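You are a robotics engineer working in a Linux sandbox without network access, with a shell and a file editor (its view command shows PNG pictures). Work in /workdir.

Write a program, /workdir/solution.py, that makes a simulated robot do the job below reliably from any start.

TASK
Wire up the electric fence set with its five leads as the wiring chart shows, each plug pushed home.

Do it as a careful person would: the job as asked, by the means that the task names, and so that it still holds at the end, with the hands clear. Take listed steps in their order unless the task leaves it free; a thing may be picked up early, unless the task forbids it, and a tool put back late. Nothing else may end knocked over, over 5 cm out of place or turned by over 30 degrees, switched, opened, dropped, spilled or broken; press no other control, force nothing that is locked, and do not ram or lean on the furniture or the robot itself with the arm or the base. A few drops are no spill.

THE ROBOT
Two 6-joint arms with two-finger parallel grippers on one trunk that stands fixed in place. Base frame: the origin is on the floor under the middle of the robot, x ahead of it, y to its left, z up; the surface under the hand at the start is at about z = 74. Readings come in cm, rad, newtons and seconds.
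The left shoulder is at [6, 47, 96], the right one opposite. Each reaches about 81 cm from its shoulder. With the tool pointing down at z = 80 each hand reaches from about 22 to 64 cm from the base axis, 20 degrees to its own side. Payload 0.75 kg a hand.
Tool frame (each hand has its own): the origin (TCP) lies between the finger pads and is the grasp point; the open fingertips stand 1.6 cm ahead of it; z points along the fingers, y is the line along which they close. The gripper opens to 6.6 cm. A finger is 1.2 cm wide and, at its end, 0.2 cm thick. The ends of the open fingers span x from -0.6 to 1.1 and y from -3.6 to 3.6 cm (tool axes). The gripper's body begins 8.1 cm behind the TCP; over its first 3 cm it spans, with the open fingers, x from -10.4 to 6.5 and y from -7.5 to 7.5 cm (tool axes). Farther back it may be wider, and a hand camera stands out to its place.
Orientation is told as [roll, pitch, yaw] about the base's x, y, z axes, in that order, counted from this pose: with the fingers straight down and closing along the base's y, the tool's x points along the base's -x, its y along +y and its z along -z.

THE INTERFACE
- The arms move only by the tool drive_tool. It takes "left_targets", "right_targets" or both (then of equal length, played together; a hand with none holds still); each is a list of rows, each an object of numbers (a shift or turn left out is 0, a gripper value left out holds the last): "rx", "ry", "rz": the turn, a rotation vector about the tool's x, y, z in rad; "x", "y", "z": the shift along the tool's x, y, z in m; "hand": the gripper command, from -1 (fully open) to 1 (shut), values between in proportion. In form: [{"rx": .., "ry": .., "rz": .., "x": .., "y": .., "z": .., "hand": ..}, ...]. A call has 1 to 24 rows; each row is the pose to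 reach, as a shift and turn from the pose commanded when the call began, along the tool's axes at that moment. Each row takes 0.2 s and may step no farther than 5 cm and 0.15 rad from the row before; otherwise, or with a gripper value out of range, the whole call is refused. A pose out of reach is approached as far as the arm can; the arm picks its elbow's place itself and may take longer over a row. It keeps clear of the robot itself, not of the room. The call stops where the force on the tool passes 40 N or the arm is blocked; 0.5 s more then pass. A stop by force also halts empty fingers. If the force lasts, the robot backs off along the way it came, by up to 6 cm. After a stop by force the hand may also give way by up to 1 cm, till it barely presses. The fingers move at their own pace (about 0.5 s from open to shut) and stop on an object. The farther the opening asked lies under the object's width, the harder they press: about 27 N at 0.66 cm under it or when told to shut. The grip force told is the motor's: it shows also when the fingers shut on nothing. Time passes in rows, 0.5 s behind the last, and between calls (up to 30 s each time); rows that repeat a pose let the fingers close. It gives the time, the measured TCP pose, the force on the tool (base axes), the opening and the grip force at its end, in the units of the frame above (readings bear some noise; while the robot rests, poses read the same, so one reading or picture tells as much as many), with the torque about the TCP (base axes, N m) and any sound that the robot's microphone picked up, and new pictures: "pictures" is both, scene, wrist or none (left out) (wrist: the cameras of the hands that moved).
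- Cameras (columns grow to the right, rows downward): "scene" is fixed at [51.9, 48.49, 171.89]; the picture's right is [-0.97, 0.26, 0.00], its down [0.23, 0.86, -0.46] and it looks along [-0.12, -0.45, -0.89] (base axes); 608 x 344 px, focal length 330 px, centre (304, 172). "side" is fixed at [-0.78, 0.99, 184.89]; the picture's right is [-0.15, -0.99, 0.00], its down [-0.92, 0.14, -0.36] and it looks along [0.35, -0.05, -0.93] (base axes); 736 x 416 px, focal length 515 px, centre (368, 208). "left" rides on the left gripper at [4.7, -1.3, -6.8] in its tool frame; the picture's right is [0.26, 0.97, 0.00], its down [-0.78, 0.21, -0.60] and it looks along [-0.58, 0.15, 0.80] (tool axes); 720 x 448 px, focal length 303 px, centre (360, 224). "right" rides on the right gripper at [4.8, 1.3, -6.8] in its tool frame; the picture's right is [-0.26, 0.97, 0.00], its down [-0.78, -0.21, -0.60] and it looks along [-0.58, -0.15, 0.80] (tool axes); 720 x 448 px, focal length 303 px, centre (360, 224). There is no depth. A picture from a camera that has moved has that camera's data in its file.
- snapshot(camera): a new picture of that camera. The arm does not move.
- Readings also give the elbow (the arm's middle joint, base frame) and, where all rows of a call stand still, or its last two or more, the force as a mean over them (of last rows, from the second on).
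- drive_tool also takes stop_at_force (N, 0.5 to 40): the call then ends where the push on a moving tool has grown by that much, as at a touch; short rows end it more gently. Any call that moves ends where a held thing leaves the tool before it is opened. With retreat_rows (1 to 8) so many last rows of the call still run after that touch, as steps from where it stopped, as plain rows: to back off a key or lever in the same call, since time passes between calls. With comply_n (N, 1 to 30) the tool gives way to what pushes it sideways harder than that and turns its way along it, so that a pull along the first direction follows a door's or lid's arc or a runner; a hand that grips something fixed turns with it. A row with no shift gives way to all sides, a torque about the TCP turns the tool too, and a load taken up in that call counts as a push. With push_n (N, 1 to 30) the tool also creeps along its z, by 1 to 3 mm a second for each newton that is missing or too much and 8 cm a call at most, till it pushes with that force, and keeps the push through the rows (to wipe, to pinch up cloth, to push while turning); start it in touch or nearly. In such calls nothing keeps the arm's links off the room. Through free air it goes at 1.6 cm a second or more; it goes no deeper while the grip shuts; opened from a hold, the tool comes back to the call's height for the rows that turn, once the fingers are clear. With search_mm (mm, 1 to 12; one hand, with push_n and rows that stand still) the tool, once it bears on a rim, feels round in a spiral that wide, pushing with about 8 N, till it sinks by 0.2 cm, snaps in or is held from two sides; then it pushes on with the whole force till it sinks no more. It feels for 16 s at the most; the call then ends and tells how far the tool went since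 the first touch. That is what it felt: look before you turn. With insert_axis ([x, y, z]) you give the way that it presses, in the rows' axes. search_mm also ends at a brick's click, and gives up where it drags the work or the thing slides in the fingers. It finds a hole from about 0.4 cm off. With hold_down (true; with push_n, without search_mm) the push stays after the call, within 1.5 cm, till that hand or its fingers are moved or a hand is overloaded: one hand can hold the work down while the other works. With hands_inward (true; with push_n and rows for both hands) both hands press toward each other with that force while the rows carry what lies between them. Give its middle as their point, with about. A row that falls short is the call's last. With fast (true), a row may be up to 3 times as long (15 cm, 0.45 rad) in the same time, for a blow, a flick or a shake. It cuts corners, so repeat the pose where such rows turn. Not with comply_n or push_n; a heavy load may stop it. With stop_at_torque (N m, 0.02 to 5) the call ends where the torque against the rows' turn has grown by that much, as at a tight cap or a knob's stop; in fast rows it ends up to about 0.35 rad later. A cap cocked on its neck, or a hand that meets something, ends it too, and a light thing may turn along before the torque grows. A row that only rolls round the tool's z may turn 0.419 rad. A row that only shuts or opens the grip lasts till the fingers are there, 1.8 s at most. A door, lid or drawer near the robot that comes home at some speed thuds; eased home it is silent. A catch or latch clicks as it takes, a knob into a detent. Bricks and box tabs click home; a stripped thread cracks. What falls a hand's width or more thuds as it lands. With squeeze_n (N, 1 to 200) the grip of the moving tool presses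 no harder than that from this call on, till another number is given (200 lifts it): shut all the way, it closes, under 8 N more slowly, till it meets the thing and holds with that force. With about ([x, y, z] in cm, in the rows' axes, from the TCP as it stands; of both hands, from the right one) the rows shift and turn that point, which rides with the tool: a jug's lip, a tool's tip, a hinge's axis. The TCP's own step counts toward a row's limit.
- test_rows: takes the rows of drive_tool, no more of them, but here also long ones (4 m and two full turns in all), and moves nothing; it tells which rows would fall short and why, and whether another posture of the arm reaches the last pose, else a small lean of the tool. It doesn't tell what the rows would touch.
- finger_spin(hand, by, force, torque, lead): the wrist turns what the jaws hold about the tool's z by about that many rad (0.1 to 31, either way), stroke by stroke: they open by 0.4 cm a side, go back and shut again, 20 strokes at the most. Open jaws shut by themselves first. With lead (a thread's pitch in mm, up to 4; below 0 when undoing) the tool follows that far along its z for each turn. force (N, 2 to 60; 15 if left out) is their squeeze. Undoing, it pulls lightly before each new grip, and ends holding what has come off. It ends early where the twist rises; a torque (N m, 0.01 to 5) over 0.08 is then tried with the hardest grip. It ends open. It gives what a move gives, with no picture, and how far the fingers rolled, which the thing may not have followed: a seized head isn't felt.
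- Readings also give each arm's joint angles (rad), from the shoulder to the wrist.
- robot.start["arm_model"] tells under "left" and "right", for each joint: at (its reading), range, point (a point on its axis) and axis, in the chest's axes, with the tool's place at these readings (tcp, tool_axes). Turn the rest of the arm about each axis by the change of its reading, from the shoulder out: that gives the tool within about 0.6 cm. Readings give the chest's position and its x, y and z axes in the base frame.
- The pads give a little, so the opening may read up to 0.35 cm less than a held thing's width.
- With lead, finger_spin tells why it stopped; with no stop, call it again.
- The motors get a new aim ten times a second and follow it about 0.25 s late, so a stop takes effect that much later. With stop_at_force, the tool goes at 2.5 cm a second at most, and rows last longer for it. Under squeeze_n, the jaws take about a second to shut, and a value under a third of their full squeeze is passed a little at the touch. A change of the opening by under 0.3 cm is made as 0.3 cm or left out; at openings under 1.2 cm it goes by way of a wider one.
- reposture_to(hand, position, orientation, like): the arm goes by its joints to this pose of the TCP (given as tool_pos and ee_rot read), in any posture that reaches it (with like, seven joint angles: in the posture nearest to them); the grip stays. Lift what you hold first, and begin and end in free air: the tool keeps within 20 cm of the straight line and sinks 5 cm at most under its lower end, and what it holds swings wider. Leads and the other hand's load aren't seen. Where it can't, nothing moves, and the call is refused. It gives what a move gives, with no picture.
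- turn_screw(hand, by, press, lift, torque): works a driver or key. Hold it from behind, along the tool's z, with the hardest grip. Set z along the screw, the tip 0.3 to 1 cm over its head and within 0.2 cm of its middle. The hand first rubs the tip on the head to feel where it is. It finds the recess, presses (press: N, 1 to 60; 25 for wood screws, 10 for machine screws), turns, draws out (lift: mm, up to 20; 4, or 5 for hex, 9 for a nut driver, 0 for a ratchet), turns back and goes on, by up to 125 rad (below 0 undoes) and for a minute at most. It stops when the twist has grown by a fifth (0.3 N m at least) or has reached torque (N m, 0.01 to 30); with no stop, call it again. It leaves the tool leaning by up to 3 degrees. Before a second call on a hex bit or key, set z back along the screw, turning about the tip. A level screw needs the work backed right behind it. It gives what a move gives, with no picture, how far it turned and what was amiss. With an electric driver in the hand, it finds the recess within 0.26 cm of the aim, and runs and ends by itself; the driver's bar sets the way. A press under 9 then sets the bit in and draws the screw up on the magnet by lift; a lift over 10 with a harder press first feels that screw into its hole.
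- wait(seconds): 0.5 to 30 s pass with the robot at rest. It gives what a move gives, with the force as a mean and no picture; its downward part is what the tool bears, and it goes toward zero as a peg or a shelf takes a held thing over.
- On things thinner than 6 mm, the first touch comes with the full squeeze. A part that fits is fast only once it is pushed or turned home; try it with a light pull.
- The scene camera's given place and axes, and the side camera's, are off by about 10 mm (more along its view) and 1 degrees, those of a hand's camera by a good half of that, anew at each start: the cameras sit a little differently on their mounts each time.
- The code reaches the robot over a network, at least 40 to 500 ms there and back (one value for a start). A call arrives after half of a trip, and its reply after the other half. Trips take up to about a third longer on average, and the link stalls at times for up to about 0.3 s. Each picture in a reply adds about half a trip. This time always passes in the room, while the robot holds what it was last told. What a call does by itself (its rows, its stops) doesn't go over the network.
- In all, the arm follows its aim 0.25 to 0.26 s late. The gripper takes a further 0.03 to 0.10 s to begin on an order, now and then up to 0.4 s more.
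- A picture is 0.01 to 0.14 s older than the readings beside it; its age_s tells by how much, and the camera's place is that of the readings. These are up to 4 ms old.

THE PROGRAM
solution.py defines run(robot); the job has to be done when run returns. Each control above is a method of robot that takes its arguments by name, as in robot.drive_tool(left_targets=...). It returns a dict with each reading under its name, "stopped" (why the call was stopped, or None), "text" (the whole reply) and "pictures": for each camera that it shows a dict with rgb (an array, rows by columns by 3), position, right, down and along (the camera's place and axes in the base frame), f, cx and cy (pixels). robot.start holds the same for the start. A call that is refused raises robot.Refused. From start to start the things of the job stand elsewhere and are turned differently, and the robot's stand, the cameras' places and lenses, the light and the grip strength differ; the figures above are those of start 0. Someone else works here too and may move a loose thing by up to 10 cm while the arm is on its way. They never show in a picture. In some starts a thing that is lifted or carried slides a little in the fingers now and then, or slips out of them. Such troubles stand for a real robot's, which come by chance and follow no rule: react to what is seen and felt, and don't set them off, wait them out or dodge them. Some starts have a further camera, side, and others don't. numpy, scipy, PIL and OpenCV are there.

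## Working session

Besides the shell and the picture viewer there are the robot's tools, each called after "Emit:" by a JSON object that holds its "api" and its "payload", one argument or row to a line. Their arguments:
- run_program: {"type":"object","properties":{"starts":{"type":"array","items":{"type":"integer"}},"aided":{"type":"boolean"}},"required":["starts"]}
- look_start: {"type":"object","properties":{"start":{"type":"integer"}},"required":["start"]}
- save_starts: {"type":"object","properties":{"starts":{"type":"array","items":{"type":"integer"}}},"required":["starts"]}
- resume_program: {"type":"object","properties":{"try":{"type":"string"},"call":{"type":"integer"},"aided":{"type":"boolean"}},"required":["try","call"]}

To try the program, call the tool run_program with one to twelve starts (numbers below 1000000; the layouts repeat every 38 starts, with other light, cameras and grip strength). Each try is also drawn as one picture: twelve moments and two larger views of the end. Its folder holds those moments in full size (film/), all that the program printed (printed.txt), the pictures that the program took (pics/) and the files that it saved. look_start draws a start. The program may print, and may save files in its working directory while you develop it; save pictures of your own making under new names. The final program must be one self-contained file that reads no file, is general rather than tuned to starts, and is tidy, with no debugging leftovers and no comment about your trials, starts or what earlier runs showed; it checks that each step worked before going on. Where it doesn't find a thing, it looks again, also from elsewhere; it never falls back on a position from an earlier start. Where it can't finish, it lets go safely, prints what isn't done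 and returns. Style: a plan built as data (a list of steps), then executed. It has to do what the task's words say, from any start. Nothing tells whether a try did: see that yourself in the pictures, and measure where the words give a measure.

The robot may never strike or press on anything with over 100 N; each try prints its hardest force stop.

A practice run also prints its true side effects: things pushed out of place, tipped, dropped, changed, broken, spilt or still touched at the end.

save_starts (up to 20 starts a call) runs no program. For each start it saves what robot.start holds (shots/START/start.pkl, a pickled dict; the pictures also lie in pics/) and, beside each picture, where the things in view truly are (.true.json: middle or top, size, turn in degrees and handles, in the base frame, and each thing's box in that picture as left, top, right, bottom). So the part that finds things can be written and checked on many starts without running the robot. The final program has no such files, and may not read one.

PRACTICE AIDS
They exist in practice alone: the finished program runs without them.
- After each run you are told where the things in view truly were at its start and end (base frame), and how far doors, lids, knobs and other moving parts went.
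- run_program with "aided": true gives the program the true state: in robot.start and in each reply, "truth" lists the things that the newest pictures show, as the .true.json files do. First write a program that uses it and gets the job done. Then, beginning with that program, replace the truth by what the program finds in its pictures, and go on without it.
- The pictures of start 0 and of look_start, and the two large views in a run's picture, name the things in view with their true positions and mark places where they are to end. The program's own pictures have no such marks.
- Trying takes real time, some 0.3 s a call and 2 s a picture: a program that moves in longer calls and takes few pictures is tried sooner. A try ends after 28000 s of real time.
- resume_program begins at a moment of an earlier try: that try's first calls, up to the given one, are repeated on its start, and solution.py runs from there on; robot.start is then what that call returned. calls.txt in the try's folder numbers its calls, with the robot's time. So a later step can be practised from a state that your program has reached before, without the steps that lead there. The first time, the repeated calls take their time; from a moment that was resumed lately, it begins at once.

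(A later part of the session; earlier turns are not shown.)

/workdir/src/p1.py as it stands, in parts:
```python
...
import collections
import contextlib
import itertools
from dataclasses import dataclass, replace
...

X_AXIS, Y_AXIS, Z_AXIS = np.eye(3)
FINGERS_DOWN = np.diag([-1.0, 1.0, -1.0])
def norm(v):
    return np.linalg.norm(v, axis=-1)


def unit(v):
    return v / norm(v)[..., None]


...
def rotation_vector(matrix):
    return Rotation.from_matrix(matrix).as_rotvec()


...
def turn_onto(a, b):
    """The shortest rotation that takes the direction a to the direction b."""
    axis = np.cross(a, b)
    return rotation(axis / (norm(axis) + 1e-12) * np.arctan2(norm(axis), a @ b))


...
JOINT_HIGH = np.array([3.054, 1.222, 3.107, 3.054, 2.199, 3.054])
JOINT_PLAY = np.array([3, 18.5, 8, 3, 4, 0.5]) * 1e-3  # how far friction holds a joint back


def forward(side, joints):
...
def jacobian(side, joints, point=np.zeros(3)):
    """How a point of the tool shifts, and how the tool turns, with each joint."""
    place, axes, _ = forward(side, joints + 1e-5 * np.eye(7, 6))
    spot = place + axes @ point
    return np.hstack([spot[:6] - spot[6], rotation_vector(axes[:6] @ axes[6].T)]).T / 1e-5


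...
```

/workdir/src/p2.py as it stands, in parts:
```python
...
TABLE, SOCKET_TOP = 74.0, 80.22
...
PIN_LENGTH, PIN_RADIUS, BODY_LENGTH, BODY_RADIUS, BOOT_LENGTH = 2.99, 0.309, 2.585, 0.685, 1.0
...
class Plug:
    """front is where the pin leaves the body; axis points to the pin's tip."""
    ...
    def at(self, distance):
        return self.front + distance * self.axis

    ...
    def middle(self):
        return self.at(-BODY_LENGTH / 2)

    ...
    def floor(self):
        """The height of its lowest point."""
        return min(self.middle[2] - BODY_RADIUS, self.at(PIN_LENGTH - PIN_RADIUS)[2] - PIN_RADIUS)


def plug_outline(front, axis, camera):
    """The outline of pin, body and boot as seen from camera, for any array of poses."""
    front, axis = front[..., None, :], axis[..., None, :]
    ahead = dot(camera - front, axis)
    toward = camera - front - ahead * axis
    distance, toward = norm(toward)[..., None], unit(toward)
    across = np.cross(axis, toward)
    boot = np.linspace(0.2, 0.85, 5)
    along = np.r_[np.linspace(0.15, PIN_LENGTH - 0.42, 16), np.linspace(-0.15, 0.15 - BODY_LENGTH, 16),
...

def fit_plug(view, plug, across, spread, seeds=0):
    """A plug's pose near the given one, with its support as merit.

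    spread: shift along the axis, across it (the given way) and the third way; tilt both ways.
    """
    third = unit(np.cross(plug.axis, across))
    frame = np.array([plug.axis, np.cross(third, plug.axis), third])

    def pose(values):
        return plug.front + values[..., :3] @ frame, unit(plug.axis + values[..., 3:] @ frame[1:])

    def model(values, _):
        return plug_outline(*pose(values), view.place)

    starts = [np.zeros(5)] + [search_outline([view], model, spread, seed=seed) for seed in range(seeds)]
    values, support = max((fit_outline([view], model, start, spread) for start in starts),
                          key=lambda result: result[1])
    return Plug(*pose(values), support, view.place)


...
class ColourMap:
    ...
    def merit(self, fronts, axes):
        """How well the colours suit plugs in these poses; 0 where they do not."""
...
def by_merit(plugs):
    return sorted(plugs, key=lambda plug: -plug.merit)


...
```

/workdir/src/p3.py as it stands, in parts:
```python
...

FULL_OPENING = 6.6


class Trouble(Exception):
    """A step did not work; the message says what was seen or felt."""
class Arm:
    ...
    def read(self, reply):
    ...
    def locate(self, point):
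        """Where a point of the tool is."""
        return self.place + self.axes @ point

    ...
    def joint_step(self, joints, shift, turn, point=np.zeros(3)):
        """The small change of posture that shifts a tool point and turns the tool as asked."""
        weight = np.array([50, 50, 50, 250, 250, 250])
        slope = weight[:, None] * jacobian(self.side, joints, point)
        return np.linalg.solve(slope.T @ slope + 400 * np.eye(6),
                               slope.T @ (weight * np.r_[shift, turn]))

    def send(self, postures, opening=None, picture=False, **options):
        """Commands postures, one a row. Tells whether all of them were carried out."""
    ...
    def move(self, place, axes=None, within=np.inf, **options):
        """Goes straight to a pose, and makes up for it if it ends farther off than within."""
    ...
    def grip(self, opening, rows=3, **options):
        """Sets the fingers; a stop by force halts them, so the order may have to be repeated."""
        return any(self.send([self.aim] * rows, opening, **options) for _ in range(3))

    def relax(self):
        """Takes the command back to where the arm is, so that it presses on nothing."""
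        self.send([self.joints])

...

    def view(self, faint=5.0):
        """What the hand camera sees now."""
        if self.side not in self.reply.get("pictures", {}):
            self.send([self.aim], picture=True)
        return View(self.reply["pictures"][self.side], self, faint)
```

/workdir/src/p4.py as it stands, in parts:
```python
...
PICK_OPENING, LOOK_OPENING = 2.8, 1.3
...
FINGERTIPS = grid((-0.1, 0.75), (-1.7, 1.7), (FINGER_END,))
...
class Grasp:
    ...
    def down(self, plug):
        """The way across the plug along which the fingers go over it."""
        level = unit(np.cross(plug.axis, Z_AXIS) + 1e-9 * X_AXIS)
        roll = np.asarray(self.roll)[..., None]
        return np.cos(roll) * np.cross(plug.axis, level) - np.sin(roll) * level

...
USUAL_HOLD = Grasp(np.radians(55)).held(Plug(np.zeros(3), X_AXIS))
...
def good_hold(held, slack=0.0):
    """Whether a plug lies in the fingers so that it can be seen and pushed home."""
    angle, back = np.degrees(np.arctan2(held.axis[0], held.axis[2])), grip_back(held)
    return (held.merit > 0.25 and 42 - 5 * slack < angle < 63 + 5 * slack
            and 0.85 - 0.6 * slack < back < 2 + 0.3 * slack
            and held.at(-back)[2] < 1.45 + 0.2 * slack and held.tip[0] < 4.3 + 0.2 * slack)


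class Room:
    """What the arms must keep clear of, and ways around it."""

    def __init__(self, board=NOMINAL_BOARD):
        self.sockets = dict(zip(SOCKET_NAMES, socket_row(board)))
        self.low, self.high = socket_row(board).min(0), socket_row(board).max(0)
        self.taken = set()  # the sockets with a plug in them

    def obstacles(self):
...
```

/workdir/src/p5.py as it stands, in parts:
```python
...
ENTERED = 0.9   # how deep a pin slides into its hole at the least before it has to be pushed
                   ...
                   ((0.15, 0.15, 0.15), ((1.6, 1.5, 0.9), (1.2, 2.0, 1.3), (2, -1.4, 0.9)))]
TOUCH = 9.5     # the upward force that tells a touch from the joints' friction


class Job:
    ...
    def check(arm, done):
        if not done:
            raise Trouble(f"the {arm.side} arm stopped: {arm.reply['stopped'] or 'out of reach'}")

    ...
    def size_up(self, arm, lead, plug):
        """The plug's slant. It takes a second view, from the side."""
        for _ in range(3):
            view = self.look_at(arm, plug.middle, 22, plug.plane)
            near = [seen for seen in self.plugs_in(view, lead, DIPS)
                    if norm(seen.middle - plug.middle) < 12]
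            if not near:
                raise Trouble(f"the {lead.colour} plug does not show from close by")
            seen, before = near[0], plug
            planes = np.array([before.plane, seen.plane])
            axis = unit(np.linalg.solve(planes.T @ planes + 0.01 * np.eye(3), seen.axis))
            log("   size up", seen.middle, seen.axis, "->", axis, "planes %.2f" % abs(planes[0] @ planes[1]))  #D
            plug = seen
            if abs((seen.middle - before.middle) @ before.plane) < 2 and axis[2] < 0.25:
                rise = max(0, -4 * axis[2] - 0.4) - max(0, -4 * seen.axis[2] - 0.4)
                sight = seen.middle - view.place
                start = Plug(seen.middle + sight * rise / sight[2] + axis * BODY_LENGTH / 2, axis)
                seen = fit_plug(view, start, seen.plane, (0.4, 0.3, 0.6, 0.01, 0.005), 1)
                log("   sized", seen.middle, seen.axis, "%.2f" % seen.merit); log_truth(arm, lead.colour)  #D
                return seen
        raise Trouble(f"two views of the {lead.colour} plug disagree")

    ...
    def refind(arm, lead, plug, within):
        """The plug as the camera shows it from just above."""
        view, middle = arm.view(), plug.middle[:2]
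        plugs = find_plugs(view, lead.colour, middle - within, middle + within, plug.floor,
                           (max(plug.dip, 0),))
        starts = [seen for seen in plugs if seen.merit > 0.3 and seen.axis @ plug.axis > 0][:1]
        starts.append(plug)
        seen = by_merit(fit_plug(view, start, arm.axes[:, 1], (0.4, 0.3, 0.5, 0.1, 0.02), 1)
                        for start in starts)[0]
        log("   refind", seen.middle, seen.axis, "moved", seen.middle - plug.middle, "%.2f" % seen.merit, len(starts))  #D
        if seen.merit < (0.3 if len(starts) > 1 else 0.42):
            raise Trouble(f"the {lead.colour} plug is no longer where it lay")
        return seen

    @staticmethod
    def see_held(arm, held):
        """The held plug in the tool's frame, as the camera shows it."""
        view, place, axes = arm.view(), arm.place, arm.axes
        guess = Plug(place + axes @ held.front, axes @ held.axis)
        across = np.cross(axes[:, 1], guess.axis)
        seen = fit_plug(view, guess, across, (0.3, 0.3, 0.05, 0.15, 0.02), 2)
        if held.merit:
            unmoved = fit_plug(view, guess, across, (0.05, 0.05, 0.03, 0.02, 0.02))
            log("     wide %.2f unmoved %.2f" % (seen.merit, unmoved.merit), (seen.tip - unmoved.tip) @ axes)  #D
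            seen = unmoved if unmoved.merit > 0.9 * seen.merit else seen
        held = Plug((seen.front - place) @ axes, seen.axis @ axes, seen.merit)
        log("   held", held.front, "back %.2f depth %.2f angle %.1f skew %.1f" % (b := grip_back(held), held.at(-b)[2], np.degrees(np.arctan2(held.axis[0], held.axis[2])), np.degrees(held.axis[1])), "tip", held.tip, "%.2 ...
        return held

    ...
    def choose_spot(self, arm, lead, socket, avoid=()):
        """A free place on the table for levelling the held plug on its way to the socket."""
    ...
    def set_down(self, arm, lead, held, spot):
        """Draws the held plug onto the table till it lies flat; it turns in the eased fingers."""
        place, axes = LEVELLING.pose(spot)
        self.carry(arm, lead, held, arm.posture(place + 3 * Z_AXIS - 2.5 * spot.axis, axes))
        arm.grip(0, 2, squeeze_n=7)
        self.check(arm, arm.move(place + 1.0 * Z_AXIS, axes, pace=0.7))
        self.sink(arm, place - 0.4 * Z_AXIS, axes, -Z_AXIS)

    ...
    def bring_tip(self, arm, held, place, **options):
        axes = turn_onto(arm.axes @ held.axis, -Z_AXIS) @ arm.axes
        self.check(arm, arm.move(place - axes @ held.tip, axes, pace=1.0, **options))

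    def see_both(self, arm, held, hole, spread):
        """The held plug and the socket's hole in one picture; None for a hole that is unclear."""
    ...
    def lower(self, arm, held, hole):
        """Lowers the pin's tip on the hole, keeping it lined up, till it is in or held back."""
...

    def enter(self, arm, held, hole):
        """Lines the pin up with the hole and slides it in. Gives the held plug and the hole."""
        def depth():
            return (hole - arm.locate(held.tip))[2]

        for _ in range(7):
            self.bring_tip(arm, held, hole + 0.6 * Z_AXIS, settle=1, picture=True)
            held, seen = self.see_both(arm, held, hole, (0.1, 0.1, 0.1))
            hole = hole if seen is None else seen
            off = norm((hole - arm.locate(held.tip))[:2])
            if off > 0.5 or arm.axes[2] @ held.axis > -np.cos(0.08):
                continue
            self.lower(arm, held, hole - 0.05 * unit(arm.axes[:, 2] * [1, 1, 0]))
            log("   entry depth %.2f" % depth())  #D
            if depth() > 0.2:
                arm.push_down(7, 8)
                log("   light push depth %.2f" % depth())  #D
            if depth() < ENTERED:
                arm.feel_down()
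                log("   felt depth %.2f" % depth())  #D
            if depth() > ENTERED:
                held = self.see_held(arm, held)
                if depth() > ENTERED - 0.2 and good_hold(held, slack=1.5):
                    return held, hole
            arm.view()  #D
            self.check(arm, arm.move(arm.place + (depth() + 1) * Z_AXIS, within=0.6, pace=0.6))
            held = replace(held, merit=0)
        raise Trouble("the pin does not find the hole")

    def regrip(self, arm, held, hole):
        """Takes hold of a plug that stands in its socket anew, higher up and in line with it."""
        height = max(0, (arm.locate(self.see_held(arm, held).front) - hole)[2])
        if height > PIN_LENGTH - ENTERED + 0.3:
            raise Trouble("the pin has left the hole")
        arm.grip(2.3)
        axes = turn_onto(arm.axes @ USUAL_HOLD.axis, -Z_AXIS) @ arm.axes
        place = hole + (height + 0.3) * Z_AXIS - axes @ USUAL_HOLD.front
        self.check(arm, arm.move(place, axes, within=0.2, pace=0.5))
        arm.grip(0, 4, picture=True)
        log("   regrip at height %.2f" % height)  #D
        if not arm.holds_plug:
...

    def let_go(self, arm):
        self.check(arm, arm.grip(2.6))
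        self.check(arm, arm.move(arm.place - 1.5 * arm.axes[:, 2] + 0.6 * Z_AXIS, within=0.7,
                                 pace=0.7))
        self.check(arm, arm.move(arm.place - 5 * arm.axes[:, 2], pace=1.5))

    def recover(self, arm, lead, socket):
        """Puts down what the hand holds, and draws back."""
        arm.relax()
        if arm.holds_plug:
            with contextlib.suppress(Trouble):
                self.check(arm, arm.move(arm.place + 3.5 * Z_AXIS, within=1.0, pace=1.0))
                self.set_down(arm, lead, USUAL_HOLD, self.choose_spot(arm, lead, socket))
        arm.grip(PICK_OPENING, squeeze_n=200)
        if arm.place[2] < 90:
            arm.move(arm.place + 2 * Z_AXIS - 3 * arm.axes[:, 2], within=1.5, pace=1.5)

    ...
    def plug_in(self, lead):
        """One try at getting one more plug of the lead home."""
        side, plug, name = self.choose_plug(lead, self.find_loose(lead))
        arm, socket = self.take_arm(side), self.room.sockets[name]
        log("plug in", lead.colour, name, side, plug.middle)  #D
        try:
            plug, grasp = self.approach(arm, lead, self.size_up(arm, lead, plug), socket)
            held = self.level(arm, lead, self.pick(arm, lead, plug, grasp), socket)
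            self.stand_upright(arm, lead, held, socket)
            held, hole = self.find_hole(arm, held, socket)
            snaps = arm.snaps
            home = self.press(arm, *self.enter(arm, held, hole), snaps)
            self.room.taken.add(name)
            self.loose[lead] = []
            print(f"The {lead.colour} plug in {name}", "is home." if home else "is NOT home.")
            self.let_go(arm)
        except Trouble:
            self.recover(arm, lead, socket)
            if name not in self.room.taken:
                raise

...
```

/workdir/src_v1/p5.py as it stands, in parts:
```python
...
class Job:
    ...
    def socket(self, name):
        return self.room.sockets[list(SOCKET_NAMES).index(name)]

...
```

```bash
cd /workdir && cp -r src src_036 && python - <<'EOF'
import re
def sub(f,a,b,n=1):
    s=open(f).read(); assert s.count(a)>=1,(f,a); assert n==0 or s.count(a)==n,(f,a,s.count(a)); open(f,'w').write(s.replace(a,b))
sub('src/p1.py','X_AXIS, Y_AXIS, Z_AXIS = np.eye(3)','X_AXIS, Z_AXIS = np.eye(3)[[0, 2]]')
sub('src/p1.py','''  # how far friction holds a joint back
''','''  # how far friction holds a joint back
JOINT_STIFFNESS = np.array([146, 205, 300, 40, 85, 14])  # N m for each rad that it is held back
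''')
sub('src/p3.py',open('src/p3.py').read()[open('src/p3.py').read().index('    def relax(self):'):open('src/p3.py').read().index('    def view(self')],
'''    def lead_for(self, force, point=np.zeros(3)):
        """How far the command has to lead the joints for a point of the tool to give a force."""
        return force @ jacobian(self.side, self.joints, point)[:3] / 100 / JOINT_STIFFNESS

    def relax(self):
        """Takes the command back till the arm presses on nothing."""
        self.send([self.joints])
        for _ in range(2):
            if self.force[2] > TOUCH:
                self.send([self.joints + self.lead_for((self.force[2] - 4) * Z_AXIS)] * 2)
                self.aim = self.joints

    def push_down(self, point, axes, enough):
        """Pushes a point of the tool down, harder step by step, till enough() says so.

        The command is trimmed to keep the point on its plumb line and the tool at these axes.
        """
        line, trim = self.locate(point), self.aim - self.joints
        for newtons in (1, 2, 3, *range(4, 31, 2)):
            trim += 0.8 * self.joint_step(self.joints, (line - self.locate(point)) * [1, 1, 0],
                                          rotation_vector(axes @ self.axes.T), point)
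            goal = self.joints + trim + self.lead_for(-newtons * Z_AXIS, point)
            if not self.send([goal] * 2) or enough():
                break

    def feel_down(self):
        """Feels round for a hole under what the hand holds."""
        self.send([self.aim] * 3, push_n=9, search_mm=3, insert_axis=(-self.axes[2]).tolist())
        self.aim = self.joints
        self.relax()

''')
sub('src/p3.py','''FULL_OPENING = 6.6
''','''FULL_OPENING = 6.6
TOUCH = 9.5  # the upward force in N that tells a touch from the joints' friction
''')
sub('src/p5.py','''TOUCH = 9.5     # the upward force that tells a touch from the joints' friction
''','''FIRM_PUSH, HARDEST_PUSH = 23, 32  # N, as the arm reads them
''')
# vision
sub('src/p2.py','''def fit_plug(view, plug, across, spread, seeds=0):
    """A plug's pose near the given one, with its support as merit.

    spread: shift along the axis, across it (the given way) and the third way; tilt both ways.
    """
''','''def fit_plug(view, plug, across, spread, seeds=0, above=0.0):
    """A plug's pose near the given one, with its support as merit.

    spread: shift along the axis, across it (the given way) and the third way; tilt both ways.
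    above: the height under which the plug is hidden.
    """
    shown = plug_outline(plug.front, plug.axis, view.place)[0][:, 2] > above
''')
sub('src/p2.py','''        return plug_outline(*pose(values), view.place)

''','''        return [part[..., shown, :] for part in plug_outline(*pose(values), view.place)]

''')
sub('src/p2.py','''self.at(PIN_LENGTH - PIN_RADIUS)[2] - PIN_RADIUS)
''','''self.at(PIN_LENGTH - PIN_RADIUS)[2] - PIN_RADIUS)

    def raised(self, by):
        """The same sighting, slid along the line of sight to another height."""
        sight = self.middle - self.seen_from
        return replace(self, front=self.front + sight * by / sight[2])

    def settled(self):
        """The same sighting, resting on the table if it seems to be near it or under it."""
        return self.raised(TABLE - self.floor) if self.floor < TABLE + 0.4 else self
''')
sub('src/p5.py','''                seen = fit_plug(view, start, seen.plane, (0.4, 0.3, 0.6, 0.01, 0.005), 1)
''','''                seen = fit_plug(view, start, seen.plane, (0.4, 0.3, 0.6, 0.01, 0.005), 1).settled()
''')
sub('src/p5.py','''        starts = [seen for seen in plugs if seen.merit > 0.3 and seen.axis @ plug.axis > 0][:1]
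        starts.append(plug)
        seen = by_merit(fit_plug(view, start, arm.axes[:, 1], (0.4, 0.3, 0.5, 0.1, 0.02), 1)
                        for start in starts)[0]
''','''        starts = [seen.raised(plug.middle[2] - seen.middle[2]).dipped(plug.dip) for seen in plugs
                  if seen.merit > 0.3 and seen.axis @ plug.axis > 0][:1] + [plug]
        seen = by_merit(fit_plug(view, start, arm.axes[:, 1], (0.4, 0.3, 0.3, 0.1, 0.02), 1)
                        for start in starts)[0].settled()
''')
sub('src/p2.py','''    def settled(self):''','''    def dipped(self, dip):
        """The same plug, turned about its middle to another slant."""
        axis = np.cos(dip) * unit(self.axis * [1, 1, 0]) - np.sin(dip) * Z_AXIS
        return replace(self, front=self.middle + axis * BODY_LENGTH / 2, axis=axis)

    def settled(self):''')
sub('src/p5.py','''    def see_held(arm, held):
        """The held plug in the tool's frame, as the camera shows it."""''','''    def see_held(arm, held, above=0.0):
        """The held plug in the tool's frame, as the camera shows what is above a height."""''')
sub('src/p5.py','(0.3, 0.3, 0.05, 0.15, 0.02), 2)','(0.3, 0.3, 0.05, 0.15, 0.02), 2, above)')
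sub('src/p5.py','(0.05, 0.05, 0.03, 0.02, 0.02))','(0.05, 0.05, 0.03, 0.02, 0.02), 0, above)')
s=open('src/p5.py').read()
sub('src/p5.py',s[s.index('    def enter(self'):s.index('    def let_go(self')],'''    def enter(self, arm, held, hole):
        """Lines the pin up with the hole and slides it in. Gives the held plug and the hole."""
        def depth():
            return (hole - arm.locate(held.tip))[2]

        for _ in range(7):
            self.bring_tip(arm, held, hole + 0.6 * Z_AXIS, settle=1, picture=True)
            held, seen = self.see_both(arm, held, hole, (0.1, 0.1, 0.1))
            hole = hole if seen is None else seen
            off = norm((hole - arm.locate(held.tip))[:2])
            if off > 0.5 or arm.axes[2] @ held.axis > -np.cos(0.08):
                continue
            self.lower(arm, held, hole - 0.05 * unit(arm.axes[:, 2] * [1, 1, 0]))
            log("   entry depth %.2f" % depth())  #D
            if depth() > 0.2:
                arm.push_down(held.middle, upright_axes(arm, held),
                              lambda: arm.force[2] > TOUCH or depth() > ENTERED + 0.4)
                log("   light push depth %.2f" % depth())  #D
                arm.relax()
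            if depth() < ENTERED:
                arm.feel_down()
                log("   felt depth %.2f" % depth())  #D
            if depth() > ENTERED:
                held = self.see_held(arm, held, hole[2] + 0.2)
                if depth() > ENTERED - 0.2 and good_hold(held, slack=1.5):
                    return held, hole
            arm.view()  #D
            self.check(arm, arm.move(arm.place + (depth() + 1) * Z_AXIS, within=0.6, pace=0.6))
            held = replace(held, merit=0)
        raise Trouble("the pin does not find the hole")

    def regrip(self, arm, held, hole):
        """Takes hold of a plug that stands in its socket anew, higher up and in line with it."""
        held = self.see_held(arm, replace(held, merit=0), hole[2] + 0.2)
        height = max(0, (arm.locate(held.front) - hole)[2])
        if height > PIN_LENGTH - ENTERED + 0.3:
            raise Trouble("the pin has left the hole")
        self.check(arm, arm.grip(2.3))
        axes = upright_axes(arm, USUAL_HOLD)
        place = hole + (height + 0.3) * Z_AXIS - axes @ USUAL_HOLD.front
        self.check(arm, arm.move(place, axes, within=0.2, pace=0.5))
        arm.grip(0, 4, picture=True)
        log("   regrip at height %.2f" % height)  #D
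        if not arm.holds_plug:
            raise Trouble("the plug has fallen out of its socket")
        return Plug(USUAL_HOLD.at(0.3), USUAL_HOLD.axis)

    def press(self, arm, held, hole, snaps):
        """Pushes the entered plug home: till the count of snaps has grown and it bears firmly."""
        def fingers_clear():
            return min(arm.locate(tip)[2] for tip in FINGERTIPS * [1, 0, 1]) > hole[2] + 0.12

        def enough():
            limit = FIRM_PUSH if arm.snaps > snaps else HARDEST_PUSH
            return arm.force[2] > limit or not fingers_clear()

        for attempt in range(4):
            if attempt:
                held = self.regrip(arm, held, hole)
            arm.push_down(held.middle, upright_axes(arm, held), enough)
            home = arm.snaps > snaps and fingers_clear()
            log("   push", "front over hole", (arm.locate(held.front) - hole) * 10, "snap", arm.snaps > snaps, "fingers %.2f" % (min(arm.locate(tip)[2] for tip in FINGERTIPS * [1, 0, 1]) - hole[2]), "Fz", arm.force[2])  #D
            arm.relax()
            if home:
                break
        return arm.snaps > snaps

''')
sub('src/p5.py','''        axes = turn_onto(arm.axes @ held.axis, -Z_AXIS) @ arm.axes
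        self.check(arm, arm.move(place - axes''','''        axes = upright_axes(arm, held)
        self.check(arm, arm.move(place - axes''')
sub('src/p4.py','''class Room:''','''def upright_axes(arm, held):
    """The tool's axes, near the present ones, at which the held plug points straight down."""
    return turn_onto(arm.axes @ held.axis, -Z_AXIS) @ arm.axes


class Room:''')
s=open('src/p5.py').read()
sub('src/p5.py',s[s.index('    def recover(self'):s.index('        arm.grip(PICK_OPENING, squeeze_n=200)')],'''    def put_down(self, arm, lead, socket):
        """Lays the held plug on the table: flat if there is a way to, otherwise as it is held."""
        arm.move(arm.place + 3.5 * Z_AXIS, within=1.0, pace=1.0)
        try:
            self.set_down(arm, lead, USUAL_HOLD, self.choose_spot(arm, lead, socket))
        except Trouble as trouble:  #D
            log("   no flat set down:", trouble)  #D
        #except Trouble:
            arm.move(np.r_[min(arm.place[0], socket[0] - 12), arm.place[1:]], pace=1.5)
            arm.move(np.r_[arm.place[:2], TABLE + 2], pace=1.0, stop_at_force=8)

    def recover(self, arm, lead, socket):
        """Puts down what the hand holds, and draws back."""
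        arm.relax()
        if arm.holds_plug:
            self.put_down(arm, lead, socket)
''')
sub('src/p5.py','''        except Trouble as trouble:  #D
            log("   no flat set down:", trouble)  #D
        #except Trouble:
''','''        except Trouble:
            log("   no flat set down:", sys.exc_info()[1])  #D
''')
sub('src/p1.py','import contextlib\n','')
EOF
python dev/build.py dev p1 p2 p3 p4 p5 && python dev/names.py | head -20; dev/lg.sh 029_start9 605 616 220
```

```text
undefined {'log_call', 'builtins', 'log', 'log_truth'}
unused ['*', '_', '__init__']
long lines 27 of 1568
  [605] t=1070 r n=2 p=[27.92  6.86 80.04] e=[-0.17 -0.3  -1.03] F=[ 0 -1 -4] w=1.22   
  [606] t=1071 r n=1 p=[27.93  6.89 80.11] e=[-0.23 -0.4  -1.24] F=[-1  0 -4] w=1.22 PIC  
   held [1.29 0.08 2.01] back 1.21 depth 1.40 angle 59.2 skew 0.9 tip [3.86 0.12 3.54] 0.78
  [607] t=1076 r n=20 p=[43.17 -4.34 88.08] e=[-0.07  0.61  1.41] F=[1 0 2] w=1.24   
  [608] t=1077 r n=4 p=[43.79 -6.67 87.15] e=[-0.    0.08 -0.94] F=[ 2  6 -3] w=1.24 PIC  
   held [ 1.44 -0.01  2.01] back 1.38 depth 1.31 angle 59.7 skew 0.8 tip [4.02 0.04 3.51] 0.75
   ring [49.61 -5.15 80.46] moved [-0.2  -0.77  0.24] tilt [-0.85 -0.76] 0.02
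  [609] t=1080 r n=7 p=[44.65 -1.53 87.69] e=[-0.05 -0.09  1.05] F=[-3 -7  1] w=1.24 PIC  
   held [1.42 0.02 2.02] back 1.36 depth 1.33 angle 59.5 skew 0.8 tip [4.   0.06 3.54] 0.72
   ring [51.1  -4.29 79.84] moved [ 1.29  0.1  -0.38] tilt [2.11 0.26] 0.04
  [610] t=1083 r n=7 p=[45.78 -6.82 87.74] e=[-0.05  0.11 -0.97] F=[ 3  6 -4] w=1.24 PIC  
   held [1.44 0.03 2.01] back 1.39 depth 1.31 angle 59.5 skew 0.7 tip [4.02 0.07 3.53] 0.74
   ring [50.97 -5.13 80.14] moved [ 1.16 -0.74 -0.08] tilt [ 1.51 -0.27] 0.03
  [611] t=1084 r n=1 p=[45.77 -6.85 87.74] e=[-0.01 -0.03  0.  ] F=[-1 -2 -1] w=1.24   
  [612] t=1086 r n=4 p=[45.75 -6.77 91.22] e=[-0.13 -0.09 -1.28] F=[ 0 -1 -4] w=1.24   
spot [39.81 -9.77 74.69] [ 0.94 -0.34  0.  ] cost 2.4
  [613] t=1088 r n=3 p=[45.79 -6.82 91.45] e=[-0.09 -0.22 -1.03] F=[ 0 -1 -4] w=2.84   
TROUBLE in the step 'plug in one end of the black lead': the socket does not show.
  [614] t=1092 r n=15 p=[ 25.77  -6.65 105.42] e=[-0.13 -0.22  0.91] F=[-5 -6 -2] w=1.33 PIC  
  [615] t=1094 r n=4 p=[ 26.28   1.51 104.33] e=[-0.26 -0.34  0.68] F=[-4 -8 -3] w=1.33 PIC  
  [616] t=1097 r n=8 p=[ 25.07 -19.69 105.08] e=[ 0.31  0.46 -0.5 ] F=[4 5 2] w=1.33 PIC  
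```

Emit:
{"api": "run_program", "payload": {
  "starts": [0,3,4,6,9,12,15,20,23,30],
  "aided": true
}}

```text
start 0: the program ran to its end; ended at 995 s after 730 calls; force stops 0; side effects: none; picture: runs/037_start0/film.png
truly, at the start (base frame, cm): yellow lead middle [39.0, 19.0, 74.3]; yellow jack plug middle [41.3, 36.5, 74.7], turned 172.0 degrees; yellow jack plug middle [36.7, 1.5, 74.7], turned 172.0 degrees; blue lead middle [43.2, 21.0, 74.3]; blue jack plug middle [45.6, 38.7, 74.7], turned 174.0 degrees; blue jack plug middle [42.0, 3.4, 74.7], turned 174.0 degrees; black lead middle [29.2, -7.1, 74.3]; black jack plug middle [29.1, 7.1, 74.7], turned -180.0 degrees; black jack plug middle [29.3, -21.3, 74.7], turned -180.0 degrees; red lead middle [25.7, -21.3, 74.3]; red jack plug middle [22.8, -3.8, 74.7], turned -171.0 degrees; red jack plug middle [28.6, -38.7, 74.7], turned -171.0 degrees; green lead middle [42.4, -37.1, 74.3]; green jack plug middle [42.1, -19.4, 74.7], turned -179.0 degrees; green jack plug middle [42.7, -54.8, 74.7], turned -179.0 degrees; wiring chart middle [75.1, -20.2, 87.4], turned -91.0 degrees
truly, at the end (base frame, cm): yellow lead middle [49.7, 17.2, 88.3]; yellow jack plug middle [50.0, 27.5, 80.5], turned -24.0 degrees; yellow jack plug middle [50.0, 6.2, 80.5], turned 80.0 degrees; blue lead middle [50.9, 8.2, 89.6]; blue jack plug middle [50.0, 17.0, 80.5], turned -85.0 degrees; black lead middle [51.7, -8.4, 88.3]; black jack plug middle [50.0, -4.2, 80.5], turned -87.0 degrees; black jack plug middle [50.0, -13.3, 80.5], turned 138.0 degrees; red lead middle [49.7, -26.8, 89.1]; red jack plug middle [50.0, -20.0, 80.5], turned -36.0 degrees; red jack plug middle [50.0, -36.5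, 80.5], turned 90.0 degrees; green lead middle [52.1, -33.1, 86.6]; green jack plug middle [50.0, -25.7, 80.5], turned -29.0 degrees; green jack plug middle [50.0, -42.5, 80.5], turned 84.0 degrees

start 3: the program ran to its end; ended at 1072 s after 847 calls; force stops 0; side effects: none; picture: runs/037_start3/film.png
truly, at the start (base frame, cm): yellow lead middle [38.8, 17.5, 74.3]; yellow jack plug middle [40.5, 35.1, 74.7], turned 174.0 degrees; yellow jack plug middle [37.1, -0.1, 74.7], turned 174.0 degrees; blue lead middle [22.7, 7.0, 74.3]; blue jack plug middle [23.0, 24.7, 74.7], turned 179.0 degrees; blue jack plug middle [22.5, -10.7, 74.7], turned 179.0 degrees; black lead middle [28.0, -18.4, 74.3]; black jack plug middle [29.6, -4.2, 74.7], turned 174.0 degrees; black jack plug middle [26.5, -32.5, 74.7], turned 174.0 degrees; red lead middle [32.7, -25.1, 74.3]; red jack plug middle [33.6, -7.4, 74.7], turned 177.0 degrees; red jack plug middle [31.9, -42.8, 74.7], turned 177.0 degrees; green lead middle [38.4, -34.5, 74.3]; green jack plug middle [36.2, -17.0, 74.7], turned -173.0 degrees; green jack plug middle [40.7, -52.1, 74.7], turned -173.0 degrees; wiring chart middle [71.8, -23.0, 87.4], turned -99.0 degrees
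truly, at the end (base frame, cm): yellow lead middle [50.4, 17.4, 88.3]; yellow jack plug middle [50.0, 27.5, 80.5], turned -26.0 degrees; yellow jack plug middle [50.0, 6.2, 80.5], turned 98.0 degrees; blue lead middle [49.3, 10.5, 89.1]; blue jack plug middle [50.0, 17.0, 80.5], turned -7.0 degrees; blue jack plug middle [50.0, 1.0, 80.5], turned 91.0 degrees; black lead middle [49.6, -8.1, 84.3]; black jack plug middle [49.1, -3.8, 80.9], turned 65.0 degrees; black jack plug middle [50.0, -13.3, 80.5], turned 97.0 degrees; red lead middle [52.1, -28.8, 89.2]; red jack plug middle [50.0, -20.0, 80.5], turned -77.0 degrees; red jack plug middle [50.0, -36.5, 80.5], turned 34.0 degrees; green lead middle [52.4, -34.2, 89.2]; green jack plug middle [50.0, -25.7, 80.5], turned -95.0 degrees; green jack plug middle [50.0, -42.5, 80.5], turned 67.0 degrees

start 4: the program ran to its end; ended at 1228 s after 920 calls; force stops 0; side effects: none; picture: runs/037_start4/film.png
truly, at the start (base frame, cm): yellow lead middle [40.5, 18.0, 74.3]; yellow jack plug middle [41.6, 35.7, 74.7], turned 176.0 degrees; yellow jack plug middle [39.4, 0.3, 74.7], turned 176.0 degrees; blue lead middle [35.9, 13.5, 74.3]; blue jack plug middle [36.4, 31.2, 74.7], turned 178.0 degrees; blue jack plug middle [35.4, -4.2, 74.7], turned 178.0 degrees; black lead middle [30.3, -21.5, 74.3]; black jack plug middle [28.1, -7.6, 74.7], turned -178.0 degrees; black jack plug middle [35.4, -34.6, 74.7], turned -154.0 degrees; red lead middle [32.7, -37.7, 74.3]; red jack plug middle [32.9, -20.0, 74.7], turned 180.0 degrees; red jack plug middle [32.6, -55.4, 74.7], turned 179.0 degrees; green lead middle [40.0, -33.7, 74.3]; green jack plug middle [39.1, -16.1, 74.7], turned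 -177.0 degrees; green jack plug middle [41.0, -51.4, 74.7], turned -177.0 degrees; wiring chart middle [73.6, -12.8, 87.4], turned -99.0 degrees
truly, at the end (base frame, cm): yellow lead middle [51.0, 17.1, 88.4]; yellow jack plug middle [50.0, 27.5, 80.5], turned -22.0 degrees; yellow jack plug middle [50.0, 6.2, 80.5], turned 93.0 degrees; blue lead middle [49.8, 10.4, 89.2]; blue jack plug middle [50.0, 17.0, 80.5], turned -23.0 degrees; blue jack plug middle [50.0, 1.0, 80.5], turned 94.0 degrees; black lead middle [51.0, -11.0, 86.0]; black jack plug middle [50.0, -4.2, 80.5], turned 152.0 degrees; black jack plug middle [50.0, -13.3, 80.5], turned -168.0 degrees; red lead middle [49.0, -28.8, 82.9]; red jack plug middle [50.0, -20.0, 80.5], turned -77.0 degrees; red jack plug middle [50.0, -36.5, 80.5], turned 49.0 degrees; green lead middle [50.9, -34.7, 89.6]; green jack plug middle [50.0, -25.7, 80.5], turned -98.0 degrees; green jack plug middle [50.0, -42.5, 80.5], turned 45.0 degrees

start 6: the program ran to its end; ended at 1621 s after 936 calls; force stops 0; side effects: none; picture: runs/037_start6/film.png
truly, at the start (base frame, cm): yellow lead middle [41.4, 7.6, 74.3]; yellow jack plug middle [42.8, 25.2, 74.7], turned 175.0 degrees; yellow jack plug middle [40.1, -10.1, 74.7], turned 175.0 degrees; blue lead middle [35.2, 8.4, 74.3]; blue jack plug middle [34.8, 26.1, 74.7], turned -179.0 degrees; blue jack plug middle [35.7, -9.3, 74.7], turned -179.0 degrees; black lead middle [28.9, -26.8, 74.3]; black jack plug middle [30.5, -12.7, 74.7], turned 174.0 degrees; black jack plug middle [27.4, -40.9, 74.7], turned 174.0 degrees; red lead middle [34.7, -45.7, 74.4]; red jack plug middle [34.8, -27.9, 74.7], turned 178.0 degrees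; red jack plug middle [34.9, -63.4, 74.7], turned -180.0 degrees; green lead middle [36.1, -42.2, 74.3]; green jack plug middle [41.0, -25.6, 74.7], turned 172.0 degrees; green jack plug middle [29.4, -58.4, 74.7], turned 161.0 degrees
truly, at the end (base frame, cm): yellow lead middle [50.1, 7.3, 88.3]; yellow jack plug middle [50.0, 17.5, 80.5], turned -23.0 degrees; yellow jack plug middle [50.0, -3.8, 80.5], turned 93.0 degrees; blue lead middle [50.3, -2.3, 89.6]; blue jack plug middle [50.0, 7.0, 80.5], turned -97.0 degrees; blue jack plug middle [50.0, -9.0, 80.5], turned 6.0 degrees; black lead middle [52.0, -18.3, 88.2]; black jack plug middle [50.0, -14.2, 80.5], turned -78.0 degrees; black jack plug middle [50.0, -23.3, 80.5], turned 110.0 degrees; red lead middle [48.9, -38.5, 83.7]; red jack plug middle [50.0, -30.0, 80.5], turned 163.0 degrees; red jack plug middle [50.0, -46.5, 80.9], turned -76.0 degrees; green lead middle [52.2, -43.0, 82.8]; green jack plug middle [50.0, -35.7, 80.5], turned -84.0 degrees; green jack plug middle [50.0, -52.5, 80.5], turned 109.0 degrees

start 9: the program ran to its end; ended at 1018 s after 725 calls; force stops 0; side effects: none; picture: runs/037_start9/film.png
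truly, at the start (base frame, cm): yellow lead middle [38.6, 15.8, 74.3]; yellow jack plug middle [39.2, 33.5, 74.7], turned 178.0 degrees; yellow jack plug middle [38.0, -1.9, 74.7], turned 178.0 degrees; blue lead middle [28.8, 9.3, 74.4]; blue jack plug middle [32.7, 26.4, 74.7], turned 165.0 degrees; blue jack plug middle [23.3, -7.7, 74.7], turned 165.0 degrees; black lead middle [26.1, -5.4, 74.3]; black jack plug middle [26.9, 8.8, 74.7], turned 176.0 degrees; black jack plug middle [25.2, -19.5, 74.7], turned 176.0 degrees; red lead middle [36.1, -39.8, 74.3]; red jack plug middle [32.7, -22.5, 74.7], turned -169.0 degrees; red jack plug middle [39.6, -57.2, 74.7], turned -169.0 degrees; green lead middle [39.0, -30.5, 74.3]; green jack plug middle [39.0, -12.8, 74.7], turned 180.0 degrees; green jack plug middle [39.0, -48.2, 74.7], turned -180.0 degrees; wiring chart middle [72.4, -10.8, 87.4], turned -86.0 degrees
truly, at the end (base frame, cm): yellow lead middle [50.4, 16.5, 88.6]; yellow jack plug middle [50.0, 27.5, 80.5], turned -90.0 degrees; yellow jack plug middle [50.0, 6.2, 80.5], turned 25.0 degrees; blue lead middle [47.1, 9.9, 88.4]; blue jack plug middle [50.0, 17.0, 80.5], turned -94.0 degrees; blue jack plug middle [50.0, 1.0, 80.5], turned -11.0 degrees; black lead middle [52.4, -10.7, 85.4]; black jack plug middle [50.0, -4.2, 80.5], turned -84.0 degrees; black jack plug middle [50.0, -13.3, 80.5], turned 99.0 degrees; red lead middle [50.0, -29.0, 83.8]; red jack plug middle [50.0, -20.0, 80.5], turned -98.0 degrees; red jack plug middle [50.0, -36.5, 80.5], turned 30.0 degrees; green lead middle [50.1, -32.9, 89.1]; green jack plug middle [50.0, -25.7, 80.5], turned -15.0 degrees; green jack plug middle [50.0, -42.5, 80.5], turned 79.0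 degrees

start 12: the program ran to its end; ended at 997 s after 716 calls; force stops 0; side effects: none; picture: runs/037_start12/film.png
truly, at the start (base frame, cm): yellow lead middle [39.1, 17.0, 74.3]; yellow jack plug middle [38.2, 34.7, 74.7], turned -177.0 degrees; yellow jack plug middle [40.1, -0.6, 74.7], turned -177.0 degrees; blue lead middle [32.2, 13.1, 74.3]; blue jack plug middle [32.1, 30.7, 74.7], turned -180.0 degrees; blue jack plug middle [32.2, -4.6, 74.7], turned -180.0 degrees; black lead middle [24.6, -12.0, 74.3]; black jack plug middle [27.2, 2.0, 74.7], turned 170.0 degrees; black jack plug middle [22.1, -25.9, 74.7], turned 170.0 degrees; red lead middle [37.0, -39.3, 74.7]; red jack plug middle [36.8, -21.5, 74.7], turned -175.0 degrees; red jack plug middle [39.7, -56.8, 74.7], turned -175.0 degrees; green lead middle [38.5, -28.7, 74.3]; green jack plug middle [40.6, -11.1, 74.7], turned 173.0 degrees; green jack plug middle [36.4, -46.3, 74.7], turned 173.0 degrees; wiring chart middle [72.9, -15.0, 87.4], turned -89.0 degrees
truly, at the end (base frame, cm): yellow lead middle [50.2, 17.4, 88.3]; yellow jack plug middle [50.0, 27.5, 80.5], turned -25.0 degrees; yellow jack plug middle [50.0, 6.2, 80.5], turned 94.0 degrees; blue lead middle [50.0, 10.3, 89.0]; blue jack plug middle [50.0, 17.0, 80.5], turned -37.0 degrees; blue jack plug middle [50.0, 1.0, 80.5], turned 82.0 degrees; black lead middle [52.0, -8.5, 88.3]; black jack plug middle [50.0, -4.2, 80.5], turned -67.0 degrees; black jack plug middle [50.0, -13.3, 80.5], turned 77.0 degrees; red lead middle [49.9, -28.1, 89.5]; red jack plug middle [50.0, -20.0, 80.5], turned 128.0 degrees; red jack plug middle [50.0, -36.5, 80.5], turned -121.0 degrees; green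 lead middle [50.5, -32.7, 89.2]; green jack plug middle [50.0, -25.7, 80.5], turned -13.0 degrees; green jack plug middle [50.0, -42.5, 80.5], turned 83.0 degrees

start 15: the program ran to its end; ended at 1229 s after 809 calls; force stops 0; side effects: none; picture: runs/037_start15/film.png
truly, at the start (base frame, cm): yellow lead middle [37.2, 18.7, 74.3]; yellow jack plug middle [37.5, 36.4, 74.7], turned 179.0 degrees; yellow jack plug middle [36.9, 1.0, 74.7], turned 179.0 degrees; blue lead middle [25.1, 13.9, 74.3]; blue jack plug middle [26.6, 31.5, 74.7], turned 175.0 degrees; blue jack plug middle [23.5, -3.8, 74.7], turned 176.0 degrees; black lead middle [23.6, -6.8, 74.3]; black jack plug middle [22.5, 7.4, 74.7], turned -173.0 degrees; black jack plug middle [24.1, -21.0, 74.7], turned -178.0 degrees; red lead middle [29.0, -25.8, 74.3]; red jack plug middle [32.2, -8.4, 74.7], turned 170.0 degrees; red jack plug middle [25.9, -43.2, 74.7], turned 170.0 degrees; green lead middle [36.9, -28.6, 74.3]; green jack plug middle [38.7, -11.0, 74.7], turned 174.0 degrees; green jack plug middle [35.2, -46.3, 74.7], turned 174.0 degrees
truly, at the end (base frame, cm): yellow lead middle [50.4, 16.8, 88.7]; yellow jack plug middle [50.0, 27.5, 80.5], turned -95.0 degrees; yellow jack plug middle [50.0, 6.2, 80.5], turned 59.0 degrees; blue lead middle [51.6, 8.2, 88.6]; blue jack plug middle [50.0, 17.0, 80.5], turned -84.0 degrees; blue jack plug middle [50.0, 1.0, 80.5], turned -16.0 degrees; black lead middle [48.3, -7.5, 87.2]; black jack plug middle [50.0, -4.2, 80.5], turned -43.0 degrees; black jack plug middle [50.0, -13.3, 80.5], turned 98.0 degrees; red lead middle [49.7, -26.8, 89.1]; red jack plug middle [50.0, -20.0, 80.5], turned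 -57.0 degrees; red jack plug middle [50.0, -36.5, 80.5], turned 90.0 degrees; green lead middle [50.5, -32.7, 89.0]; green jack plug middle [50.0, -25.7, 80.5], turned -41.0 degrees; green jack plug middle [50.0, -42.5, 80.5], turned 70.0 degrees

start 20: the program ran to its end; ended at 1335 s after 777 calls; force stops 0; side effects: none; picture: runs/037_start20/film.png
truly, at the start (base frame, cm): yellow lead middle [40.1, 11.1, 74.3]; yellow jack plug middle [38.5, 28.7, 74.7], turned -175.0 degrees; yellow jack plug middle [41.7, -6.6, 74.7], turned -175.0 degrees; blue lead middle [29.4, 12.6, 74.3]; blue jack plug middle [25.9, 29.8, 74.7], turned -171.0 degrees; blue jack plug middle [31.4, -5.1, 74.7], turned -171.0 degrees; black lead middle [28.7, -6.8, 74.3]; black jack plug middle [28.8, 7.4, 74.7], turned 180.0 degrees; black jack plug middle [28.7, -21.0, 74.7], turned 180.0 degrees; red lead middle [31.0, -37.4, 74.3]; red jack plug middle [33.4, -19.9, 74.7], turned 172.0 degrees; red jack plug middle [28.6, -54.9, 74.7], turned 172.0 degrees; green lead middle [38.3, -32.7, 74.3]; green jack plug middle [40.5, -15.1, 74.7], turned 173.0 degrees; green jack plug middle [36.2, -50.2, 74.7], turned 173.0 degrees
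truly, at the end (base frame, cm): yellow lead middle [48.3, 12.3, 87.5]; yellow jack plug middle [50.0, 22.5, 80.5], turned -111.0 degrees; yellow jack plug middle [50.0, 1.2, 80.5], turned 37.0 degrees; blue lead middle [50.5, 1.8, 87.1]; blue jack plug middle [50.0, 12.0, 80.5], turned 101.0 degrees; blue jack plug middle [50.0, -4.0, 80.5], turned -96.0 degrees; black lead middle [52.1, -13.2, 88.0]; black jack plug middle [50.0, -9.2, 80.5], turned -78.0 degrees; black jack plug middle [50.0, -18.3, 80.5], turned 150.0 degrees; red lead middle [51.5, -34.0, 89.5]; red jack plug middle [50.0, -25.0, 80.5], turned -79.0 degrees; red jack plug middle [50.0, -41.5, 80.5], turned 8.0 degrees; green lead middle [50.4, -37.7, 89.0]; green jack plug middle [50.0, -30.7, 80.5], turned -16.0 degrees; green jack plug middle [50.0, -47.5, 80.5], turned 80.0 degrees

start 23: the program ran to its end; ended at 927 s after 665 calls; force stops 0; side effects: none; picture: runs/037_start23/film.png
truly, at the start (base frame, cm): yellow lead middle [40.4, 15.4, 74.3]; yellow jack plug middle [42.2, 33.1, 74.7], turned 174.0 degrees; yellow jack plug middle [38.6, -2.2, 74.7], turned 174.0 degrees; blue lead middle [29.5, 12.9, 74.3]; blue jack plug middle [25.3, 30.1, 74.7], turned -166.0 degrees; blue jack plug middle [33.8, -4.3, 74.7], turned -166.0 degrees; black lead middle [26.0, -13.3, 74.3]; black jack plug middle [27.8, 0.8, 74.7], turned 173.0 degrees; black jack plug middle [24.2, -27.3, 74.7], turned 173.0 degrees; red lead middle [31.6, -34.5, 74.3]; red jack plug middle [32.2, -16.8, 74.7], turned 178.0 degrees; red jack plug middle [30.9, -52.2, 74.7], turned 178.0 degrees; green lead middle [42.9, -37.8, 74.3]; green jack plug middle [41.4, -19.9, 74.7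], turned -172.0 degrees; green jack plug middle [46.3, -55.0, 74.7], turned -172.0 degrees
truly, at the end (base frame, cm): yellow lead middle [51.0, 17.3, 88.2]; yellow jack plug middle [50.0, 27.5, 80.5], turned -23.0 degrees; yellow jack plug middle [50.0, 6.2, 80.5], turned 94.0 degrees; blue lead middle [50.1, 10.4, 88.8]; blue jack plug middle [50.0, 17.0, 80.5], turned -40.0 degrees; blue jack plug middle [50.0, 1.0, 80.5], turned 61.0 degrees; black lead middle [50.5, -8.9, 88.8]; black jack plug middle [50.0, -4.2, 80.5], turned -113.0 degrees; black jack plug middle [50.0, -13.3, 80.5], turned 60.0 degrees; red lead middle [51.5, -29.5, 84.7]; red jack plug middle [50.0, -20.0, 80.5], turned -75.0 degrees; green lead middle [51.3, -32.6, 89.0]; green jack plug middle [50.0, -25.7, 80.5], turned 11.0 degrees; green jack plug middle [50.0, -42.5, 80.5], turned 79.0 degrees

start 30: the program ran to its end; ended at 1058 s after 763 calls; force stops 1, the hardest at 40 N; side effects: none; picture: runs/037_start30/film.png
truly, at the start (base frame, cm): yellow lead middle [39.6, 18.1, 74.3]; yellow jack plug middle [39.0, 35.8, 74.7], turned -178.0 degrees; yellow jack plug middle [40.1, 0.5, 74.7], turned -178.0 degrees; blue lead middle [30.0, 14.8, 74.3]; blue jack plug middle [29.5, 32.5, 74.7], turned -179.0 degrees; blue jack plug middle [30.4, -2.9, 74.7], turned -179.0 degrees; black lead middle [28.6, -3.3, 74.3]; black jack plug middle [28.0, 10.9, 74.7], turned -178.0 degrees; black jack plug middle [29.1, -17.5, 74.7], turned -178.0 degrees; red lead middle [35.3, -31.7, 74.3]; red jack plug middle [35.2, -14.0, 74.7], turned -180.0 degrees; red jack plug middle [35.4, -49.4, 74.7], turned -180.0 degrees; green lead middle [39.3,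 -28.7, 74.3]; green jack plug middle [40.1, -11.0, 74.7], turned 177.0 degrees; green jack plug middle [38.6, -46.4, 74.7], turned 177.0 degrees; wiring chart middle [73.5, -3.7, 87.4], turned -83.0 degrees
truly, at the end (base frame, cm): yellow lead middle [50.5, 17.5, 88.0]; yellow jack plug middle [50.0, 27.5, 80.5], turned -22.0 degrees; yellow jack plug middle [50.0, 6.2, 80.5], turned 99.0 degrees; blue lead middle [50.2, 10.5, 89.1]; blue jack plug middle [50.0, 17.0, 80.5], turned -19.0 degrees; blue jack plug middle [50.0, 1.0, 80.5], turned 82.0 degrees; black lead middle [51.4, -9.9, 88.2]; black jack plug middle [50.0, -4.2, 80.5], turned -117.0 degrees; black jack plug middle [50.0, -13.3, 80.5], turned 71.0 degrees; red lead middle [51.3, -28.9, 89.6]; red jack plug middle [50.0, -20.0, 80.5], turned -79.0 degrees; red jack plug middle [50.0, -36.5, 80.5], turned 34.0 degrees; green lead middle [52.0, -34.4, 89.3]; green jack plug middle [50.0, -25.7, 80.5], turned -99.0 degrees; green jack plug middle [50.0, -42.5, 80.5], turned 45.0 degrees
```

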